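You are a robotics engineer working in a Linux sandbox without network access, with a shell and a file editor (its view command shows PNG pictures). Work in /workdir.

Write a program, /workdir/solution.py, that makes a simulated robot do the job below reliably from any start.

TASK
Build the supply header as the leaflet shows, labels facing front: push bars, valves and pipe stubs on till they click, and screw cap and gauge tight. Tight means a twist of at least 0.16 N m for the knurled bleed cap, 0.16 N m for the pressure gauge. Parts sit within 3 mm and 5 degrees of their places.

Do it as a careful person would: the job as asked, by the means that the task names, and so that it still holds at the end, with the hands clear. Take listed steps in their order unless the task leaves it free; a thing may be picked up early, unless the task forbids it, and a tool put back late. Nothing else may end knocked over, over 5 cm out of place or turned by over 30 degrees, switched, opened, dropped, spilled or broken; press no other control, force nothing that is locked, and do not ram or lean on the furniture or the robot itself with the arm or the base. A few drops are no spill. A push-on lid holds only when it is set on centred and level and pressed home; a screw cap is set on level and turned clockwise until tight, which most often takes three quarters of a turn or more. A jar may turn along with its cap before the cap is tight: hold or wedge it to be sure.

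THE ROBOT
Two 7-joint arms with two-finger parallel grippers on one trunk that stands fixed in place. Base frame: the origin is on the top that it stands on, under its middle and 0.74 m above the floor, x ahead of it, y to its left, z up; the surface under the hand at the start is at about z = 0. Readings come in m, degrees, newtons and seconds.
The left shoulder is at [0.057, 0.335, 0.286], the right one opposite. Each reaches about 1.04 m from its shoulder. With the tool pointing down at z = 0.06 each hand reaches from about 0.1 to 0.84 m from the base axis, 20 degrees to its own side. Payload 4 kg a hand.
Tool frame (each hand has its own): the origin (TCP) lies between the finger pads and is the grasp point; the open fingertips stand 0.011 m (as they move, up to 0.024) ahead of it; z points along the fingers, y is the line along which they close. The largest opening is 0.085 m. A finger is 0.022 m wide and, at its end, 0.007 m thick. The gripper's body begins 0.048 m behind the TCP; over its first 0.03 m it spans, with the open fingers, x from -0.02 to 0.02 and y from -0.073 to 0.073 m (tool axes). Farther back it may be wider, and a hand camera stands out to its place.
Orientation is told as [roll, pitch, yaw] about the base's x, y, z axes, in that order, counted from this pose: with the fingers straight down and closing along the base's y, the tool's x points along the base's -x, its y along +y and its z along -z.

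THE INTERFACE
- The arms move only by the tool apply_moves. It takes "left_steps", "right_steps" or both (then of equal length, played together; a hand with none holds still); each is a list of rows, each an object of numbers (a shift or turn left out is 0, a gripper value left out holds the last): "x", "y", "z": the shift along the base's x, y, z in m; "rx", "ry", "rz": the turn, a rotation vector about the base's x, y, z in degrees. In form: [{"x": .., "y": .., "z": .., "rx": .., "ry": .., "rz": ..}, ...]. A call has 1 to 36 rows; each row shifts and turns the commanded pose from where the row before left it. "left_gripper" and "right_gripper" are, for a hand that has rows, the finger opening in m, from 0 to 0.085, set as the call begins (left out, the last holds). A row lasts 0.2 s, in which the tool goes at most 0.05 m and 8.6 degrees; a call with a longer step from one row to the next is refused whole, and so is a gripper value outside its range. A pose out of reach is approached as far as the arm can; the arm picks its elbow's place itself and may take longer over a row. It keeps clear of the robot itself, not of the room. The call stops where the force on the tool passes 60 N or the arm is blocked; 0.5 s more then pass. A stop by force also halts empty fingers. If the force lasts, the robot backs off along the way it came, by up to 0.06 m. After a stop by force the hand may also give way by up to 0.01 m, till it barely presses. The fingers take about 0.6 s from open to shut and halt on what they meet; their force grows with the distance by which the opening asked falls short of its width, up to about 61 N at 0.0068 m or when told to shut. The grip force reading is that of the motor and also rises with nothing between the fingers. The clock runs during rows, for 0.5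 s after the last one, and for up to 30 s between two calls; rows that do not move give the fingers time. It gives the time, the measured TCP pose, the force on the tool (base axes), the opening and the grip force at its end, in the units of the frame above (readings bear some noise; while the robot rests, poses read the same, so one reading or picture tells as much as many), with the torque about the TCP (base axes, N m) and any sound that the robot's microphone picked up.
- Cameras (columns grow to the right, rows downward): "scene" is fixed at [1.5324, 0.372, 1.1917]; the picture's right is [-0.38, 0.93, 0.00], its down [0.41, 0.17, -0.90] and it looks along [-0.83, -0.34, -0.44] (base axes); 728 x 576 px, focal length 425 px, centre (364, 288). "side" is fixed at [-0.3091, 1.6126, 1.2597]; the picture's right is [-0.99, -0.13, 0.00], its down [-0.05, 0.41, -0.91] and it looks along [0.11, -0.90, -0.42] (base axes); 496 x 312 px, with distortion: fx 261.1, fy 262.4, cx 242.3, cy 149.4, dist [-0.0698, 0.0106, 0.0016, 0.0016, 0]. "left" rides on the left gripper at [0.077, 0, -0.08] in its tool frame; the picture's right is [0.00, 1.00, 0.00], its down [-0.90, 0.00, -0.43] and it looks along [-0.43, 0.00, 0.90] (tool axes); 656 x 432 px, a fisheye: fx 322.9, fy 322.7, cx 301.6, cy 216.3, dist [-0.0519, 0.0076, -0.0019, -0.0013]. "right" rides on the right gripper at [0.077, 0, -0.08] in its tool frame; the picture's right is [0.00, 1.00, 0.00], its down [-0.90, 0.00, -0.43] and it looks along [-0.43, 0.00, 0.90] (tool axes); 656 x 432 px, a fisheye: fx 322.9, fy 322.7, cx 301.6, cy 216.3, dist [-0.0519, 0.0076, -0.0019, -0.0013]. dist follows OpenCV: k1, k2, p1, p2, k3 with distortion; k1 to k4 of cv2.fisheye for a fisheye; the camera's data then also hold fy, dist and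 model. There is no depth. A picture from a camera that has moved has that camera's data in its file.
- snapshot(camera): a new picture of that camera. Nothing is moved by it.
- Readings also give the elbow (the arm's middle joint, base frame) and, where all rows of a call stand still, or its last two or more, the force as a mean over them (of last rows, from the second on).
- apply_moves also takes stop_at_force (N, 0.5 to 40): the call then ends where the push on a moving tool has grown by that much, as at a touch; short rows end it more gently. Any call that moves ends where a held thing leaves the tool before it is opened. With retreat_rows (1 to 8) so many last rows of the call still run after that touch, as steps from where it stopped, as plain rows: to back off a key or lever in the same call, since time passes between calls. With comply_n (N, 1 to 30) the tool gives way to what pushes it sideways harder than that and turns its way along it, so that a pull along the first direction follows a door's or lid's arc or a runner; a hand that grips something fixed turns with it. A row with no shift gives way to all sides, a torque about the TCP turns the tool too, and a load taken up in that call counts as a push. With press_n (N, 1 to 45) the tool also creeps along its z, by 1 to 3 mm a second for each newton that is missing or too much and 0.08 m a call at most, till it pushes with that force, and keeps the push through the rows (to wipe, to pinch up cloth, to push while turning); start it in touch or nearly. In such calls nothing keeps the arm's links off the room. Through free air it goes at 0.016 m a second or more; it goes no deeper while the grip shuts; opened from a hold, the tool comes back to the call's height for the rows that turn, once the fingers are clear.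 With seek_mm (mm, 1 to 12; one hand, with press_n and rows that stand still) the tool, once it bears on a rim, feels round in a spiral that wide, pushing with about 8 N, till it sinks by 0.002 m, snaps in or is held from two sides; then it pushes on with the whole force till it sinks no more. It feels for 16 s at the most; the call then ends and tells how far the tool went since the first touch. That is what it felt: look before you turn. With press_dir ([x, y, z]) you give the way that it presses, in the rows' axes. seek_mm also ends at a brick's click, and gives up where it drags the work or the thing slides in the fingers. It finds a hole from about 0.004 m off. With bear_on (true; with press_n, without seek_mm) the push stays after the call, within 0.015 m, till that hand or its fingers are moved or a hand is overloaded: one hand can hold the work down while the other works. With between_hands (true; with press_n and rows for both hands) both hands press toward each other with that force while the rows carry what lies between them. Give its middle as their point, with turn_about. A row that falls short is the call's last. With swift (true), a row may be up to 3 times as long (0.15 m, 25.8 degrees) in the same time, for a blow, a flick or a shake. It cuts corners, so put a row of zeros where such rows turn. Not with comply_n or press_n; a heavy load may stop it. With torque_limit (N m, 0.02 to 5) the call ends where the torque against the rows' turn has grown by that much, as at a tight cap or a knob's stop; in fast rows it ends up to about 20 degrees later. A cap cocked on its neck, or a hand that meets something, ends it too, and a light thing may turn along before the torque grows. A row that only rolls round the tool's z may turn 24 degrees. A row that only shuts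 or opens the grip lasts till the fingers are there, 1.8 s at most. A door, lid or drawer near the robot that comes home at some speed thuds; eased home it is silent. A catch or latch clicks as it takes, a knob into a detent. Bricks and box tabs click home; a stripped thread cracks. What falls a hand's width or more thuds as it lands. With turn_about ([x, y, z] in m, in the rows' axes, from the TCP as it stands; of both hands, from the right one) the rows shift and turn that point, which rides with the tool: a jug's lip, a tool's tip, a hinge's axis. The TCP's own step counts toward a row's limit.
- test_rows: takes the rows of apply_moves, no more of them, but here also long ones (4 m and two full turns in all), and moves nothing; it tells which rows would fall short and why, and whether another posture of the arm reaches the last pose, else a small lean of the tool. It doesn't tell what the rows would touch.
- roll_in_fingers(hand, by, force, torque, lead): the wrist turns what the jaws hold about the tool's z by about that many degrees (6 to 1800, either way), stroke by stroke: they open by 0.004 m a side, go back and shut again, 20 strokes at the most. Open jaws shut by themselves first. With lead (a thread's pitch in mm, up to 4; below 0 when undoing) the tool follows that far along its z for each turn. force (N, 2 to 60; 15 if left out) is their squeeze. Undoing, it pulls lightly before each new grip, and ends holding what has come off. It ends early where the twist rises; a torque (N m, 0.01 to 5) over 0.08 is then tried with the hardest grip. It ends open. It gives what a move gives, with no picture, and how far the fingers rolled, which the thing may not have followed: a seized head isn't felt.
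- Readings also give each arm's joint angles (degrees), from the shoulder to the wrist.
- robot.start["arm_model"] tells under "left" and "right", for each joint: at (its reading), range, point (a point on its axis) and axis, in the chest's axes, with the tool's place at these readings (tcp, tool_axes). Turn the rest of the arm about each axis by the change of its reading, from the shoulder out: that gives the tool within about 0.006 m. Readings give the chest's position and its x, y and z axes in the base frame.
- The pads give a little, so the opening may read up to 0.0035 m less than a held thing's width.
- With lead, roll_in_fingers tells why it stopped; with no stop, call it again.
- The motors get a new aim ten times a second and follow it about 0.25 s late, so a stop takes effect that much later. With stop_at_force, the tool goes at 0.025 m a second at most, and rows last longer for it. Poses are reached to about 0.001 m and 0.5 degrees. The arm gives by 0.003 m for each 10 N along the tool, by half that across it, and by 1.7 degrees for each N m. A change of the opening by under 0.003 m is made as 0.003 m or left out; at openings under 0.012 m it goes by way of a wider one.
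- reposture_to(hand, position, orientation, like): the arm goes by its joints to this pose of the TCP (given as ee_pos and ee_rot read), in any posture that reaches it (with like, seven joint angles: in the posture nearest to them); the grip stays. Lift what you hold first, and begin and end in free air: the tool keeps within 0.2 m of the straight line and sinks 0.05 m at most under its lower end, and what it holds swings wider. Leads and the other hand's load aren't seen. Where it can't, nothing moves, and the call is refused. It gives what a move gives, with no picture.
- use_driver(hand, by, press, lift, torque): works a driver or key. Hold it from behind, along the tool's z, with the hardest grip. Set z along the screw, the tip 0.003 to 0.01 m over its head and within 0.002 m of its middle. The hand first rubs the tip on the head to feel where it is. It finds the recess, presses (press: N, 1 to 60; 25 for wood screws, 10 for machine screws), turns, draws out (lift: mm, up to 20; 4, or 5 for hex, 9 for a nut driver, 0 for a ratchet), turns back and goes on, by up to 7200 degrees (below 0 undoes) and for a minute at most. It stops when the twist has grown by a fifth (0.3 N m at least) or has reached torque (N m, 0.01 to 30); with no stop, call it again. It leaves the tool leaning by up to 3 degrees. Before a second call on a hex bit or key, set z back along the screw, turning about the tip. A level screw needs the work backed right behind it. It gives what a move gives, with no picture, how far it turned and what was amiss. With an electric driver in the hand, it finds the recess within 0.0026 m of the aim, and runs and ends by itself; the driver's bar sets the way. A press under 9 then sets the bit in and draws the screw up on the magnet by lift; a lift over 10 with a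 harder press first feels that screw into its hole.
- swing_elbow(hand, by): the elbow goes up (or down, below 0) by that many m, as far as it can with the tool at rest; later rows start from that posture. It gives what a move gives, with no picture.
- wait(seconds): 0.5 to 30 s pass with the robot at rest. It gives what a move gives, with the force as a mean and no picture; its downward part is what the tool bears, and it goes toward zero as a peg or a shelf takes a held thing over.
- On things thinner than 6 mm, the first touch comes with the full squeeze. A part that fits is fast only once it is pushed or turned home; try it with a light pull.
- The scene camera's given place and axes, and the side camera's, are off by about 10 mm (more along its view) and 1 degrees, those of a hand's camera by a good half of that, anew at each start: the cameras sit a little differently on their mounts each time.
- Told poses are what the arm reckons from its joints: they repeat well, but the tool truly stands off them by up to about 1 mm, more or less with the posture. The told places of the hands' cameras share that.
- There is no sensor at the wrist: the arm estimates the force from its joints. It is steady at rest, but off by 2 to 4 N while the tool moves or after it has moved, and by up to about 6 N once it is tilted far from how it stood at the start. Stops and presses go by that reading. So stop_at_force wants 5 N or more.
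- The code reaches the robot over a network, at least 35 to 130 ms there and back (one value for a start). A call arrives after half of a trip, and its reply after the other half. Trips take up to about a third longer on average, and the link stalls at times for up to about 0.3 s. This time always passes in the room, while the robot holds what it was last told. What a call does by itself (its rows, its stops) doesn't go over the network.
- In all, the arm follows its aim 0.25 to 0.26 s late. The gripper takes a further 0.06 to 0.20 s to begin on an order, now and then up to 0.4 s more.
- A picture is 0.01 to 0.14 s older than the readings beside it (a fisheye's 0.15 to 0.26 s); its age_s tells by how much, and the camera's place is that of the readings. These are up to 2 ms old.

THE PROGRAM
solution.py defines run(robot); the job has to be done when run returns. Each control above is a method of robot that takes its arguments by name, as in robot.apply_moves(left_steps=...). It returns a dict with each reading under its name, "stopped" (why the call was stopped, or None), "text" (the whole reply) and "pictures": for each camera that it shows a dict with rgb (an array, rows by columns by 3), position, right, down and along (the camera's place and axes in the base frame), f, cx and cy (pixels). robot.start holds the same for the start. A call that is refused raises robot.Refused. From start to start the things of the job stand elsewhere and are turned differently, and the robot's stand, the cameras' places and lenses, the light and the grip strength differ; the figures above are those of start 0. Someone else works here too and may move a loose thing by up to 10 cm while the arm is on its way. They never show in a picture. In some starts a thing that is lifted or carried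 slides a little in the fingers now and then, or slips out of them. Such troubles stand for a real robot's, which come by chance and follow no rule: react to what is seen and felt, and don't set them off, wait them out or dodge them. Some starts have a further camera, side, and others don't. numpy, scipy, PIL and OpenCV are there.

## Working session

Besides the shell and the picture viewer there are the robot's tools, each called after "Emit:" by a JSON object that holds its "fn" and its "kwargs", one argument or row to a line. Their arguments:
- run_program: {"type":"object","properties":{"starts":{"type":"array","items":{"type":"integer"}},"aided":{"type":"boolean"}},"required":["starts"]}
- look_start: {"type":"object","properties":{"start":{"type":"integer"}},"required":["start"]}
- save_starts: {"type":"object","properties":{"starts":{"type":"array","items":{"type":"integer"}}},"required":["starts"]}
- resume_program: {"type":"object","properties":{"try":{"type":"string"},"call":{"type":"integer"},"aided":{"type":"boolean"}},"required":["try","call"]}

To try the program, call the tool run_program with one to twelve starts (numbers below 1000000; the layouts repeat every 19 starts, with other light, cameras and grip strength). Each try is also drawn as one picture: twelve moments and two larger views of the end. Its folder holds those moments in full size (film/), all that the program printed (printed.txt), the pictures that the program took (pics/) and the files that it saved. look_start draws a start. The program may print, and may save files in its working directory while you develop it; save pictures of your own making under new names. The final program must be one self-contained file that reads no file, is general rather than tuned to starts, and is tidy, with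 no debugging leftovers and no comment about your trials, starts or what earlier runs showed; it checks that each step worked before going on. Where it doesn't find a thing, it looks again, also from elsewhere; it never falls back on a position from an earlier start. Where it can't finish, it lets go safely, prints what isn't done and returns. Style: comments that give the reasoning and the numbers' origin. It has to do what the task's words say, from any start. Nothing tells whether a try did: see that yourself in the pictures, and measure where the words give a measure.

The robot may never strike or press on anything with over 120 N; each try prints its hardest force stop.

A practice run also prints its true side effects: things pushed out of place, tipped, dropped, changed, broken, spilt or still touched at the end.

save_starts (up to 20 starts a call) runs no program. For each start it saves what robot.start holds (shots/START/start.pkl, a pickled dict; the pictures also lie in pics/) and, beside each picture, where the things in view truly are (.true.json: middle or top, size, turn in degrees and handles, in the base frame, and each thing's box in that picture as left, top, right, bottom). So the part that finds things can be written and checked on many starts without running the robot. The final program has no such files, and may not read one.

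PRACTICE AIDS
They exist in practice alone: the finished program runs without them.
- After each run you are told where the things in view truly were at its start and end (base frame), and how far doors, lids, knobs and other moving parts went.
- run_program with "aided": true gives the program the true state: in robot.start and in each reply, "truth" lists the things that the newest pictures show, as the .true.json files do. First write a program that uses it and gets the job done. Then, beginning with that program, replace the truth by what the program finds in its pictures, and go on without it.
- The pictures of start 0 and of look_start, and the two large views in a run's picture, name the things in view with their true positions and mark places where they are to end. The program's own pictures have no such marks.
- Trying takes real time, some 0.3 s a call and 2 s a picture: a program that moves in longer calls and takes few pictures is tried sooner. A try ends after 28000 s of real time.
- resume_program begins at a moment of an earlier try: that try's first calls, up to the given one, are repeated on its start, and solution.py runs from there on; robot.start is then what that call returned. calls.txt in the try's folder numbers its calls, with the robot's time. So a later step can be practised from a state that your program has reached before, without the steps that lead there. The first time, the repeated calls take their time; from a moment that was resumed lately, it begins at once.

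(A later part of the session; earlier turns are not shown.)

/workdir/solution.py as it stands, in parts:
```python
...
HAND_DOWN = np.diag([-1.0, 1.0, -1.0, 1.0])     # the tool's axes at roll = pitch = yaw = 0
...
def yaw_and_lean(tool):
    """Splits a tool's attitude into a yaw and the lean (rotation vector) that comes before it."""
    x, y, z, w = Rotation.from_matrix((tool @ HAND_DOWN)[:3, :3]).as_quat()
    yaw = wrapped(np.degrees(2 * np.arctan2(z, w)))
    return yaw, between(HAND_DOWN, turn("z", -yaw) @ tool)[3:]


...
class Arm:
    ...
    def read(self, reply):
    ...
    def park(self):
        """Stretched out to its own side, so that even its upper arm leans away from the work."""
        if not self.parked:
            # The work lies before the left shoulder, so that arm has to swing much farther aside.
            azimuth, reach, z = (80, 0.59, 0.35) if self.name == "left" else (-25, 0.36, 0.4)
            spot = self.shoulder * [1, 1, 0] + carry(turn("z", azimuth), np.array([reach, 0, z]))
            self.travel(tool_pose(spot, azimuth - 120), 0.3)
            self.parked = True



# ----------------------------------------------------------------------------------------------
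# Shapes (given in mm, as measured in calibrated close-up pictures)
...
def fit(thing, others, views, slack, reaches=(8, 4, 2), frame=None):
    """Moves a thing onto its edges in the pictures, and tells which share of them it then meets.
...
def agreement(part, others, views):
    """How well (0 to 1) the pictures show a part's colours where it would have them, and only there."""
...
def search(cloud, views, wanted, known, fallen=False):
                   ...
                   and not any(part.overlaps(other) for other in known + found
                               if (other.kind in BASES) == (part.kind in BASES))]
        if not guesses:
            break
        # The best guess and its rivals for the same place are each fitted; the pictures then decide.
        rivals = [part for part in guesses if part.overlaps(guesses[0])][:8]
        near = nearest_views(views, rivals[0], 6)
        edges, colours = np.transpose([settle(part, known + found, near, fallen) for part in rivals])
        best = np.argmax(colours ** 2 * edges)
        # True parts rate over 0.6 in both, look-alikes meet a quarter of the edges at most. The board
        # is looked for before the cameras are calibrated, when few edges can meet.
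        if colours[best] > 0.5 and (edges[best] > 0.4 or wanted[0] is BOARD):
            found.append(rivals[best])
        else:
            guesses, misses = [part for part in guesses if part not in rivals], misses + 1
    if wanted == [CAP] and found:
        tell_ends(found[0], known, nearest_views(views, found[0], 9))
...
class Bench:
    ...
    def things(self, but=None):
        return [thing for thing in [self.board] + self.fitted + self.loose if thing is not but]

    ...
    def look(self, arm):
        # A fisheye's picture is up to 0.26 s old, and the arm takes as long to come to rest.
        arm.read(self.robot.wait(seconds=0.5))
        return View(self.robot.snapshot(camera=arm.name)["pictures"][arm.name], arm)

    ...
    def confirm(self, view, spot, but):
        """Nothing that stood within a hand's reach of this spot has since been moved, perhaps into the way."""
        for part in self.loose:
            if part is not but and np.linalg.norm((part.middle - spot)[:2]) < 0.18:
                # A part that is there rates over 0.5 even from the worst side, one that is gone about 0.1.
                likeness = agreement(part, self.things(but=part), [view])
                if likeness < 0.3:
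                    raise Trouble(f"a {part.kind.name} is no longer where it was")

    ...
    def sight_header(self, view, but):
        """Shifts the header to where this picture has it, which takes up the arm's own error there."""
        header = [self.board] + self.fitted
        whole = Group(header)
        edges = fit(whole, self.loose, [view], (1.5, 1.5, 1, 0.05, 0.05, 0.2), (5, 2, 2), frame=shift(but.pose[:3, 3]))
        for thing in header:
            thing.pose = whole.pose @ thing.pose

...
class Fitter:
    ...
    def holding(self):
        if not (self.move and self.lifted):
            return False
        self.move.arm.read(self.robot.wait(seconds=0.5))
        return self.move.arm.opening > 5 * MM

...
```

```bash
cd /workdir; sed -n 1500,1800p solution.py
```

```text
    """For each arm and grasp, the best of the moves to these places, from which going on costs onward."""
    # Of two places the nearer is better.
    moves, onward = [], np.add(onward, [2 * np.linalg.norm((place.pose - part.pose)[:2, 3]) * (not place.is_seat)
                                        for place in places])
    for (a, arm), (g, grasp) in itertools.product(enumerate(bench.arms), enumerate(grasps(part.kind))):
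        costs = onward + [place.costs[a, g] for place in places] + here.costs[a, g]
        for p in np.argsort(costs)[:3]:
            if costs[p] < np.inf:
                # Changing arms takes some ten seconds.
                moves.append(Move(FIT if places[p].is_seat else SET_DOWN, costs[p] + grasp.cost + 0.3 * arm.parked,
                                  part, arm, grasp, [here.tools[a, g], places[p].tools[a, g]], places[p].pose))
    return moves


def ways_to_seat(part, seat, bench, via_table):
    """The first moves of ways to the seat, which may lead over up to three places on the table."""
    kind, relief = part.kind, bench.relief(but=part)
    places = [Place(kind, seat, bench.arms, relief, is_seat=True)]
    if via_table:
        places += resting_places(part, bench, relief)
    costs = np.array([place.costs + [grasp.cost for grasp in grasps(kind)] for place in places])
    onward = np.r_[0, np.full(len(places) - 1, np.inf)]
    for _ in range(3):
        arrival = (costs + onward[:, None, None]).min(axis=0)
        onward[1:] = (costs[1:] + arrival).min(axis=(1, 2), initial=np.inf) + DETOUR
    return carries(part, Place(kind, part.pose, bench.arms, relief), places, onward, bench)


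@functools.cache
def spigot_grasps(kind, tilt):
    # 43 mm up and 4 mm deep, leaning fingertips stay clear of both the spigot's collar and the table.
    return [Grasp(kind, (0, y, 43), 4, azimuth, tilt * side)
            for y in SPIGOTS[1:] for azimuth, side in ((0, 1), (180, -1))]


def tippings(part, pose, bench, relief):
    """Moves that roll a bar, lying at this pose, upright over its lower edge.

    Only a spigot can be held all the way, and in that grip the bar's 4 N would swing it round, so the
    edge stays 1.5 mm over the table. From 49 degrees on, the bar falls upright by itself; 65 are the
    least that leave a reserve. Drawing the edge along by up to the bar's width saves room.
    """
    side, moves = np.sign(pose[2, 0]), []
    edge = shift(-13 * side * MM, 0, 0)

    def rolled(degrees, drawn):
        return shift(drawn * pose[:3, 2]) @ pose @ edge @ turn("y", side * degrees) @ inverse(edge)

    for roll, drawn in itertools.product((90, 77, 65), (0, 13 * MM, 26 * MM)):
        way = [pose] + [raised(rolled(share * roll, share * drawn), 1.5 * MM) for share in np.linspace(0, 1, 21)[1:]]
        goal = rolled(90, drawn)
        swept = np.vstack([carry(raised(there, MM), part.shape.skin) for there in (way[10], way[-1], goal)])
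        cost = crowding(relief, swept) + (90 - roll) / 15 + drawn / 0.02
        for lean in {roll - 45, roll // 2, 45} if cost < np.inf else ():
            for grasp, arm in itertools.product(spigot_grasps(part.kind, side * (90 - lean)), bench.arms):
                tools = [there @ grasp.pose for there in way]
                total = cost + max(effort(arm, tool) for tool in tools[::10])
                if total < np.inf:
                    total += crowding(relief, np.vstack([carry(tool, grasp.skin) for tool in tools[::10]]))
                    moves.append(Move(TIP_UP, total, part, arm, grasp, tools, goal))
    return moves


def ways_upright(part, bench, via_table):
    """For a bar on its side: tip it up where it lies, or first carry it to where there is more room."""
    relief = bench.relief(but=part)
    moves = tippings(part, part.pose, bench, relief) if abs(part.pose[2, 0]) > 0.998 else []
    if via_table:
        places = free_places(part.kind, bench, relief, {1: 40, 2: 40})
        onward = [min((move.cost for move in tippings(part, place.pose, bench, relief)), default=np.inf) + DETOUR
                  for place in places]
        moves += carries(part, Place(part.kind, part.pose, bench.arms, relief), places, onward, bench)
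    return moves


def shoves(part, bench):
    """Moves in which shut fingertips push a part that can't be taken to where it has more room."""
    relief, with_part, hand, moves = bench.relief(but=part), bench.relief(), hand_shape(0).skin, []
    skin = carry(part.pose, part.shape.skin)
    # Drawn in a little, or it could not slide along what it touches.
    core, floor = skin + 0.2 * (part.middle - skin) * [1, 1, 0], skin[:, 2].min()
    lengthwise = min(part.pose[:3, 1], part.pose[:3, 2], key=lambda axis: abs(axis[2]))
    for direction in range(0, 360, 15):
        along, ends = turn("z", direction)[:3, 0], []
        for length in np.arange(0.01, 0.15, 0.01):
            if relief.gap(core + length * along, 0) < -3 * MM:
                break
            tight = sum(relief.under(skin + length * along, margin).max() > floor + 0.015 for margin in (6, 12, 24, 36))
            taking = Place(part.kind, shift(length * along) @ part.pose, bench.arms, relief).costs.min()
            ends.append((min(taking, 2 * DETOUR) + tight + length / 0.04, length))
        # A push along the part or square to it keeps it from turning off the fingertips.
        askew = abs(np.sin(np.radians(2 * (direction - heading(lengthwise)))))
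        # Just over the top that it lies on, half way up, or just over the board's edge.
        for height, yaw, pitch in itertools.product((3, 9, 21), range(0, 360, 90), (0, 20, -20)) if ends[2:] else ():
            cost, length = min(ends[2:])
            tips = tool_pose([*part.middle[:2], floor + (height + abs(pitch) / 5) * MM], direction + yaw, pitch)
            inside = tips @ shift(0, 0, -fingertip(0))
            # The fingers come down at the first spot behind the part that is free by 4 mm.
            behind = (shift(-back * along) @ inside for back in np.arange(0, part.shape.radius + 0.03, 2 * MM))
            start = next((tool for tool in behind if with_part.gap(carry(tool, hand), 4) > 0), None)
            if start is None or tips[2, 3] > skin[:, 2].max() - 6 * MM:
                continue
            tools = [shift(share * (length + 4 * MM) * along) @ start for share in np.linspace(0, 1, 8)]
            cost += 2 * askew + height / 10 + abs(pitch) / 20
            cost += crowding(relief, np.vstack([carry(tool, hand) for tool in tools]))
            moves += [Move(SHOVE, cost + max(effort(arm, start), effort(arm, tools[-1])), part, arm, None, tools, None)
                      for arm in bench.arms]
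    return moves


def turnings(valve, yaw, bench):
    """Moves that turn a seated valve, which is off by this yaw, back by up to 45 degrees.

    With their tips 3 mm above the handle, the fingers hold the upper collar from any side, even past a stub.
    """
    relief, moves, yaws = bench.relief(but=valve), [], np.linspace(yaw, yaw - np.clip(yaw, -45, 45), 3)
    for azimuth, tilt in itertools.product(range(0, 360, 15), (0, 10, -10)):
        grasp = Grasp(valve.kind, (0, 0, 45), 0, azimuth, tilt)
        tools = [valve.pose @ turn("z", turned) @ grasp.pose for turned in yaws]
        cost = abs(tilt) / 5 + crowding(relief, np.vstack([carry(tool, grasp.skin) for tool in tools]))
        # A pad that closes right over the handle tends to pull the valve square to itself.
        cost += 2 * DETOUR * (abs(azimuth % 180 - 90) < 40)
        moves += [Move(TURN, cost + effort(arm, tools[0]) + arm.parked, valve, arm, grasp, tools, None)
                  for arm in bench.arms if grasp.clear]
    return moves


def on_seat(part, seat):
    return np.linalg.norm((part.pose - seat)[:2, 3]) < 5 * MM and part.pose[2, 2] > 0.9


def choose_move(kind, seat, bench):
    """The first move for whichever loose part of this kind gets to the seat most easily."""
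    parts = [part for part in bench.loose if part.kind is kind]
    if not parts:
        raise Trouble(f"no {kind.name} is to be seen")
    # One that is on the board goes first, before the header grows round it.
    parts = [part for part in parts if part.overlaps(bench.board)] or parts
    for via_table in (False, True):
        moves = []
        for part in parts:
            if kind in BAR.values() and squared(kind, part.pose)[2, 2] < 0.5:
                moves += ways_upright(part, bench, via_table)
            else:
                moves += ways_to_seat(part, seat, bench, via_table)
        best = cheapest(moves, bench)
        if best and (via_table or best.cost < 2 * DETOUR):
            return best
    # Shoving is of no use if it is the seat that no hand gets at.
    parts = [part for part in parts if not on_seat(part, seat)
             and Place(kind, seat, bench.arms, bench.relief(but=part), is_seat=True).costs.min() < np.inf]
    best = cheapest([move for part in parts for move in shoves(part, bench)], bench)
    if best is None:
        raise Trouble(f"no {kind.name} can be got to its seat")
    return best


# ----------------------------------------------------------------------------------------------
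# The work
# ----------------------------------------------------------------------------------------------

SCREWED = (CAP, GAUGE)
TIGHT = 0.35        # N m: twice what is asked, since the wrist's own estimate is off by up to 0.15
PITCH = 1.7         # mm: cap and gauge sink by 5 mm in their three turns


class Step:
    """One part of the header: it goes at this offset (mm) on the part of an earlier step, or on the board."""

    def __init__(self, kind, after, offset, entry):
        self.kind, self.after, self.offset = kind, after, shift(np.multiply(offset, MM))
        self.entry = entry * MM     # from the first overlap down to the seat
        self.part = None            # once it is fitted
        self.screwed = 0.0          # degrees since it was set on its thread


def leaflet():
    """The steps in the leaflet's order."""
    bars = {hue: Step(BAR[hue], None, (x, 0, CLIP_FLOOR), 20) for hue, x in ROWS.items()}
    steps = list(bars.values())
    steps += [Step(kind, bars[hue], (0, NIPPLE, 31.6), 10) for kind, hue in ((GAUGE, BLUE), (CAP, RED))]
    for hue in ROWS:
        # The valve beside the nipple comes first, while there is still room on its other side.
        valves = [Step(VALVE[hue], bars[hue], (0, y, 31), 19) for y in SPIGOTS[::-1]]
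        steps += valves + [Step(STUB[hue], valve, (0, 0, 34.6), 19.4) for valve in valves]
    return steps


class Fitter:
    """Carries out the moves, and checks each by what is seen, felt and heard."""

    def __init__(self, robot):
        self.robot, self.bench, self.steps = robot, Bench(robot), leaflet()
        self.move = None        # the move whose part is in the fingers
        self.held = None        # that part's pose in the tool's frame
        self.lifted = False

    def seat(self, step):
        return (step.after.part if step.after else self.bench.board).pose @ step.offset

    def due(self):
        """The steps that may come next: both bars, which are one step of the leaflet, or else the first one open."""
        steps = [step for step in self.steps if step.part is None]
        return [step for step in steps if step.after is None] or steps[:1]

    def survey(self):
        self.bench.survey([(step.kind, self.seat(step)) for step in self.due()] if self.bench.board else [])

    # ---- carrying

    def go(self, arm, goal, then=(), grip=None):
        part = self.move.part if self.move else None
        load = [carry(self.held, part.shape.skin)] if part else []
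        self.bench.use(arm)
        # The empty hand arrives with a reserve in its joints, which it may use up once it is laden.
        arm.travel(goal, safe_height(arm, arm.pose, goal, self.bench.relief(but=part), *load), then, grip,
                   reserves=(3, 0) if part else (5,))

    def check_grip(self, move):
        # The pads give by up to 3.5 mm, and a valve that is held by its side may roll its handle away.
        give = 13.5 if move.part.kind in VALVE.values() and not move.grasp.firm else 4.5
        if not -give * MM < move.arm.opening - move.grasp.width < 2 * MM:
            raise Trouble(f"the {move.part.kind.name} is not in the fingers as it should be")

    def descend(self, move, tool):
        if move.arm.touch(tool, 10)["stopped"]:
            raise Trouble(f"the fingers met something on the way down to the {move.part.kind.name}")

    def approach(self, move, opening):
        """Goes above the part and gives the tool's pose at it, or None if it is so far off that the plan is void."""
        part, start = move.part, move.tools[0]
        self.go(move.arm, raised(start, HOVER), move.path, grip=opening)
        view = self.bench.look(move.arm)
        self.bench.confirm(view, part.middle, but=part)
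        self.bench.locate(part, view)
        tool = part.pose @ inverse(move.origin) @ start
        return tool if close(start, tool, 4, 6) else None

    def take(self, move, tool):
        arm, part = move.arm, move.part
        self.descend(move, tool)
        arm.grip(0)
        self.check_grip(move)
        part.pose = squared(part.kind, part.pose)
        self.move, self.held, self.lifted, move.origin = move, inverse(arm.pose) @ part.pose, False, part.pose
        # Closing has centred the part between the pads.
        self.held[1, 3] = (inverse(tool) @ part.pose)[1, 3]

    def feel_out(self, view):
        """Keeps track of where the part sits in the fingers."""
        arm, part = self.move.arm, self.move.part
        part.pose = arm.pose @ self.held
        seen = slid(part, self.bench.things(but=part), view, arm.pose @ shift(0, 0, 0.015))
        part.pose, self.held = seen, inverse(arm.pose) @ seen

    def tool_for(self, pose, planned):
        """The tool's pose that has the held part at this pose; where its turn is of no matter, as planned."""
        kind = self.move.part.kind
        if kind.round or (kind in VALVE.values() and not self.move.grasp.firm):
            pose = pose @ turn("z", heading((inverse(pose) @ planned @ self.held)[:3, 0]))
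        return pose @ inverse(self.held)

    def bring(self, pose, planned, above):
        """Carries the part to so far above this pose, and gives the picture from there."""
        arm = self.move.arm
        self.lifted = True
        arm.rise(LIFT)
        tool = self.tool_for(pose, planned)
        self.go(arm, raised(tool, above), [tool])
        view = self.bench.look(arm)
        self.check_grip(self.move)
        self.feel_out(view)
        return view

    def lower(self, tool, force):
        """Goes down to this pose or till it meets that force, and tells how far above the pose it ends.

        A move ends up to 1 mm and 0.5 degrees off. What that comes to at the part's foot is made good
        on the way, by shifting alone: small turns only trade one joint's stiction for another's.
        """
        arm, foot = self.move.arm, self.held[:3, 3]
        arm.touch(shift(carry(tool, foot) - carry(arm.pose, foot)) @ arm.pose, force)
        return arm.pose[2, 3] - tool[2, 3]

    def let_go(self):
        move, self.move = self.move, None
        move.arm.grip(move.grasp.opening)
        move.arm.rise(HOVER)

    def put_down(self, pose, planned):
        arm, part = self.move.arm, self.move.part
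        self.bench.confirm(self.bring(pose, planned, 0.04), pose[:3, 3], but=part)
        tool = self.tool_for(pose, planned)
        arm.move([raised(tool, 0.012)], stride=0.015)
        if self.lower(raised(tool, -2 * MM), 7) > 0.012:
            raise Trouble(f"the {part.kind.name} met something as it was put down")
        part.pose, part.measured = tool @ self.held, False
        self.let_go()

    def tip_up(self):
        move = self.move
```

```bash
cd /workdir; sed -n 1800,2042p solution.py
```

```text
        move = self.move
        offset = move.arm.pose @ inverse(move.tools[0])
        move.arm.move([offset @ tool for tool in move.tools[1:]])
        move.part.pose, move.part.measured = moved_to(move.goal, carry(offset, move.goal[:3, 3])), False
        move.part.pose[2, 3] = move.goal[2, 3]
        self.let_go()

    def shove(self, move, tool):
        self.descend(move, tool)
        move.arm.touch(shift(tool[:3, 3] - move.tools[0][:3, 3]) @ move.tools[-1], 12)
        # Back by a little, so as not to lift or tip the part on the way up.
        back = tool[:3, 3] - move.arm.pose[:3, 3]
        move.arm.move([shift(back * min(1, 4 * MM / (np.linalg.norm(back) + MM))) @ move.arm.pose])
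        move.arm.rise(HOVER)
        self.survey()

    # ---- fitting

    def enter(self, step):
        """Lowers the part into its clips, onto its spigot or into its socket, as far as it goes freely."""
        arm, part, planned, held = self.move.arm, self.move.part, self.move.tools[-1], self.held
        view = self.bring(self.seat(step), planned, step.entry + 0.035)
        if not close(held, self.held, 12, 10):
            raise Trouble(f"the {part.kind.name} has slid too far in the fingers to be pushed home")
        self.bench.sight_header(view, but=part)
        tool = self.tool_for(self.seat(step), planned)
        arm.move([raised(tool, step.entry + 0.013)], stride=0.01)
        self.lower(raised(tool, step.entry + 3 * MM), 7)
        arm.clicked = False
        self.lower(raised(tool, -MM), 7)
        # Stopped within 2.5 mm of the first overlap, it stands on a rim and has to feel its way in.
        if arm.pose[2, 3] - tool[2, 3] > step.entry - 2.5 * MM:
            arm.press(10, rows=4, seek_mm=3)
            self.check_grip(self.move)
            if arm.pose[2, 3] - tool[2, 3] > step.entry - 2.5 * MM:
                raise Trouble(f"the {part.kind.name} does not go in")
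            arm.move([moved_to(tool, arm.pose[:3, 3])])
        self.check_grip(self.move)
        self.lifted = False

    def is_fast(self):
        """A light pull, well over the heaviest part's 4 N."""
        arm, pose = self.move.arm, self.move.arm.pose
        fast = arm.touch(raised(pose, 0.012), 9)["stopped"]
        arm.touch(pose, 7)
        self.check_grip(self.move)
        return bool(fast)

    def click_home(self, step):
        move, arm = self.move, self.move.arm
        arm.clicked = False
        was_fast = on_seat(move.part, self.seat(step)) and self.is_fast()
        if not was_fast:
            self.enter(step)
        seated = self.tool_for(self.seat(step), arm.pose)
        # From 25 to 40 N on, by the grip's strength, the fingers slide down the part instead.
        for force in (32, 40):
            if not arm.clicked and arm.pose[2, 3] > seated[2, 3] - 4 * MM:
                arm.press(force)
        move.part.pose = self.seat(step)
        self.let_go()
        if not arm.clicked:
            arm = self.push_on_top(move.part)
        if not (arm.clicked or was_fast):
            raise Trouble(f"the {step.kind.name} did not click")

    def push_on_top(self, part):
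        """With shut fingertips, which can't slide; on a bar they fit between the middle spigots."""
        top = part.pose[2, 3] + (26 * MM if part.kind in BAR.values() else part.shape.corners[:, 2].max())
        relief, place = self.bench.relief(), [*part.pose[:2, 3], top]
        choices = []
        for yaw, pitch in itertools.product(range(0, 360, 30), (0, 15, -15, 30, -30)):
            # Of leaning fingertips, the lower edge (11 mm from their middle) comes onto the part's middle.
            tool = tool_pose(place, yaw, pitch) @ shift(11 * MM * np.sign(pitch), 0, -fingertip(0))
            choices.append((abs(pitch) / 5 + crowding(relief, carry(raised(tool, 5 * MM), hand_shape(0).skin)), tool))
        arm, tool = handiest(choices, self.bench)
        self.go(arm, raised(tool, 0.05), [tool], grip=0)
        arm.clicked = False
        arm.touch(raised(tool, -MM), 7)
        for force in (30, 45):
            if not arm.clicked:
                arm.press(force, rows=15)
        arm.rise(HOVER)
        return arm

    def roll(self, arm, step, degrees):
        """Screws on or off, stroke by stroke, and tells whether that ended at the torque."""
        reply = arm.read(self.robot.roll_in_fingers(hand=arm.name, by=degrees, force=20, torque=TIGHT,
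                                                    lead=PITCH * np.sign(degrees)))
        step.screwed += float(reply["text"].split("fingers rolled:")[1].split()[0])
        return "torque asked for" in reply["text"]

    def screw_tight(self, step):
        arm, part = self.move.arm, self.move.part
        # What an earlier attempt has left on its thread is never lifted, as that would pull the bar out of its clips.
        if not (on_seat(part, self.seat(step)) and self.is_fast()):
            self.enter(step)
            arm.press(6, rows=4)
            step.screwed = 0.0
        # One call ends after some two and a half turns, and it takes about three.
        tight = any(self.roll(arm, step, 1800) for _ in range(4))
        cocked = tight and step.screwed < 600
        if cocked:
            self.roll(arm, step, -abs(step.screwed) - 90)
        part.pose = self.seat(step)
        self.let_go()
        if cocked or not tight:
            raise Trouble(f"the {step.kind.name} " + ("jams on its thread" if cocked else "does not get tight"))

    def look_over(self, part, valve):
        """A picture of the header from above this part, and from the front if a valve's handle is to be seen."""
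        arm = next(arm for arm in self.bench.arms if not arm.parked)
        if valve:
            place = np.r_[part.pose[:2, 3], max(part.corners[:, 2].max() + 0.05, 0.17)]
            arm, tool = handiest([((yaw / 45) ** 2 + abs(pitch) / 15 + 30 * up, tool_pose(place + up * UP, yaw, pitch))
                                  for yaw in range(-45, 46, 15) for pitch in (0, 12) for up in (0, 0.03)], self.bench)
            self.go(arm, tool, grip=0.06)
        view = self.bench.look(arm)
        return view

    def inspect(self, step, part):
        """Checks in a picture that the part is down on its seat, and turns its valve's handle to the front."""
        valve = part if step.kind in VALVE.values() else step.after.part if step.kind in STUB.values() else None
        for tries_left in range(5, -1, -1):
            view = self.look_over(part, valve)
            self.bench.sight_header(view, but=part)
            part.pose = self.seat(step)
            colours, height, _ = self.bench.measure(part, view)
            # From above, a slim part's height is seen to about 5 mm only; the click or the turns tell the rest.
            if colours < 0.3 or height > (3 if step.after is None else 8) * MM:
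                raise Trouble(f"the {step.kind.name} is not down on its seat")
            yaw = self.bench.measure(valve, view)[2] if valve else 0
            # Of the 5 degrees allowed, one goes to the measurement and, before its stub is on, one to that.
            # A turn by less than 4 degrees may be lost in the give of the pads, and is tried only twice.
            if abs(yaw) < (4 if tries_left < 4 else 2.2 if part is valve else 3.2):
                return
            if tries_left:
                self.turn_handle(valve, yaw)
        print(f"A {valve.kind.name} stays turned by {yaw:.0f} degrees.")

    def turn_handle(self, valve, yaw):
        move = cheapest(turnings(valve, yaw, self.bench), self.bench)
        if move is None:
            raise Trouble(f"no hand gets at the {valve.kind.name} to turn it")
        arm, tool = move.arm, move.tools[0]
        self.go(arm, raised(tool, HOVER + 0.02), move.path, grip=move.grasp.opening)
        self.descend(move, tool)
        arm.grip(0)
        arm.move([turned @ inverse(tool) @ arm.pose for turned in move.tools[1:]])
        arm.grip(move.grasp.opening)
        arm.rise(HOVER + 0.02)

    def install(self, step):
        # The longest way has three moves before the fitting one, and each may have to be planned twice.
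        for _ in range(8):
            move = choose_move(step.kind, self.seat(step), self.bench)
            tool = self.approach(move, move.grasp.opening if move.grasp else 0)
            if tool is None:
                continue
            if move.how == SHOVE:
                self.shove(move, tool)
                continue
            self.take(move, tool)
            if move.how == SET_DOWN:
                self.put_down(move.goal, move.tools[-1])
            elif move.how == TIP_UP:
                self.tip_up()
            else:
                (self.screw_tight if step.kind in SCREWED else self.click_home)(step)
                self.inspect(step, move.part)
                self.bench.loose.remove(move.part)
                self.bench.fitted.append(move.part)
                step.part = move.part
                return
        raise Trouble(f"the {step.kind.name} gets no nearer to its seat")

    # ---- trouble

    def put_aside(self):
        """A part that is still held goes back to where it came from, or else to some free place."""
        move, bench = self.move, self.bench
        key = bench.arms.index(move.arm), grasps(move.part.kind).index(move.grasp)
        places = resting_places(move.part, bench, bench.relief(but=move.part))
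        places = sorted((place for place in places if key in place.tools), key=lambda place: place.costs[key])[:4]
        for pose, tool in [(move.origin, move.tools[0])] + [(place.pose, place.tools[key]) for place in places]:
            try:
                return self.put_down(pose, tool)
            except Trouble as trouble:
                if not self.holding():
                    return
        # Not from a height, at least: down till it bears on whatever is there.
        for _ in range(3):
            if move.arm.touch(raised(move.arm.pose, -0.15), 7)["stopped"]:
                return

    def holding(self):
        if not (self.move and self.lifted):
            return False
        self.move.arm.read(self.robot.wait(seconds=0.5))
        return self.move.arm.opening > 5 * MM

    def recover(self):
        """Leaves both hands empty and clear."""
        if self.holding():
            self.put_aside()
        self.move = None
        for arm in self.bench.arms:
            if arm.pose[2, 3] < 0.2:
                arm.grip(arm.opening + 12 * MM * (arm.opening > 5 * MM))
                arm.rows([{"z": 0.015}] * 5)

    def build(self):
        """Any trouble is met by a new look at everything; a step gets six attempts."""
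        seen, attempts = False, 0
        while self.due():
            try:
                if not seen:
                    self.survey()
                    seen = True
                # The higher bar goes first: it stands, or it lies on the board or on the other, and so makes room.
                levels = {part.kind: round(part.middle[2] / 0.006) for part in self.bench.loose}
                self.install(max(self.due(), key=lambda step: levels.get(step.kind, 0)))
                attempts = 0
            except (Trouble, self.robot.Refused) as trouble:
                print(f"Looking again: {trouble}.")
                seen, attempts = False, attempts + 1
                self.recover()
                if attempts == 6:
                    raise


def run(robot):
    fitter = Fitter(robot)
    try:
        fitter.build()
    except (Trouble, robot.Refused) as trouble:
        missing = ", ".join(step.kind.name for step in fitter.steps if step.part is None)
        print(f"Stopped: {trouble}. Not fitted: {missing}.")
    for arm in fitter.bench.arms:
        try:
            arm.park()
        except Trouble as trouble:
            print(f"Not parked: {trouble}")
```

```bash
cd /workdir; md5sum solution.py dev/keep/solution_020.py
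cat > /tmp/unused.py <<'E'
import ast,sys,re
src=open(sys.argv[1]).read(); tree=ast.parse(src)
for f in ast.walk(tree):
    if isinstance(f,ast.FunctionDef):
        st={};ld=set()
        for n in ast.walk(f):
            if isinstance(n,ast.Name):
                (ld.add(n.id) if isinstance(n.ctx,ast.Load) else st.setdefault(n.id,n.lineno))
            if isinstance(n,ast.ExceptHandler) and n.name: st.setdefault(n.name,n.lineno)
        for a in f.args.args:
            if a.arg!='self': st.setdefault(a.arg,f.lineno)
        for k,l in st.items():
            if k not in ld and k!='_': print('unused',f.name,k,l)
names={}
for n in ast.walk(tree):
    if isinstance(n,(ast.FunctionDef,ast.ClassDef)): names[n.name]=n.lineno
for n in tree.body:
    if isinstance(n,ast.Assign):
        for t in ast.walk(n):
            if isinstance(t,ast.Name) and isinstance(t.ctx,ast.Store): names[t.id]=n.lineno
for k,l in names.items():
    if len(re.findall(r'\b'+k+r'\b',src))<2: print('once',k,l)
print('long lines',[i+1 for i,l in enumerate(src.split('\n')) if len(l)>120])
print('triple blanks',[src[:m.start()].count('\n')+1 for m in re.finditer(r'\n\n\n\n',src)])
print('io',re.findall(r'open\(|truth|pickle|imwrite|import os|sleep',src))
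E
python3 /tmp/unused.py solution.py; grep -n "print(" solution.py
```

```text
da7cf26d5d90f09d194817401280f4f3  solution.py
da7cf26d5d90f09d194817401280f4f3  dev/keep/solution_020.py
unused yaw_and_lean x 104
unused yaw_and_lean y 104
unused tour trouble 1173
unused sight_header edges 1253
unused put_aside trouble 1987
long lines []
triple blanks [345]
io []
1938:        print(f"A {valve.kind.name} stays turned by {yaw:.0f} degrees.")
2024:                print(f"Looking again: {trouble}.")
2037:        print(f"Stopped: {trouble}. Not fitted: {missing}.")
2042:            print(f"Not parked: {trouble}")
```

```bash
cd /workdir; cat > /tmp/tidy.py <<'E'
s=open('dev/keep/solution_020.py').read()
def sub(a,b):
    global s
    assert s.count(a)==1,(a,s.count(a)); s=s.replace(a,b)
sub("    x, y, z, w = Rotation.from_matrix((tool @ HAND_DOWN)","    _, _, z, w = Rotation.from_matrix((tool @ HAND_DOWN)")
sub("                except Trouble as trouble:\n                    continue    # the other","                except Trouble:\n                    continue    # the other")
sub("        edges = fit(whole, self.loose,","        fit(whole, self.loose,")
sub("            except Trouble as trouble:\n                if not self.holding():","            except Trouble:\n                if not self.holding():")
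sub("            self.parked = True\n\n\n\n","            self.parked = True\n\n\n")
sub("        view = self.bench.look(arm)\n        return view\n","        return self.bench.look(arm)\n")
sub("                likeness = agreement(part, self.things(but=part), [view])\n                if likeness < 0.3:","                if agreement(part, self.things(but=part), [view]) < 0.3:")
sub("        best = np.argmax(colours ** 2 * edges)","        best = np.argmax(colours ** 2 * edges)")
open('solution.py','w').write(s)
E
python3 /tmp/tidy.py; python3 /tmp/unused.py solution.py; diff dev/keep/solution_020.py solution.py; python3 -c "import solution; print('imports')"; cp solution.py dev/keep/solution_023.py; md5sum solution.py; rm -rf __pycache__
```

```text
long lines []
triple blanks []
io []
104c104
<     x, y, z, w = Rotation.from_matrix((tool @ HAND_DOWN)[:3, :3]).as_quat()
---
>     _, _, z, w = Rotation.from_matrix((tool @ HAND_DOWN)[:3, :3]).as_quat()
348d347
< 
1173c1172
<                 except Trouble as trouble:
---
>                 except Trouble:
1228,1229c1227
<                 likeness = agreement(part, self.things(but=part), [view])
<                 if likeness < 0.3:
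---
>                 if agreement(part, self.things(but=part), [view]) < 0.3:
1253c1251
<         edges = fit(whole, self.loose, [view], (1.5, 1.5, 1, 0.05, 0.05, 0.2), (5, 2, 2), frame=shift(but.pose[:3, 3]))
---
>         fit(whole, self.loose, [view], (1.5, 1.5, 1, 0.05, 0.05, 0.2), (5, 2, 2), frame=shift(but.pose[:3, 3]))
1917,1918c1915
<         view = self.bench.look(arm)
<         return view
---
>         return self.bench.look(arm)
1987c1984
<             except Trouble as trouble:
---
>             except Trouble:
imports
31ccb13b1ef6859ae03c3c2fa0378863  solution.py
```

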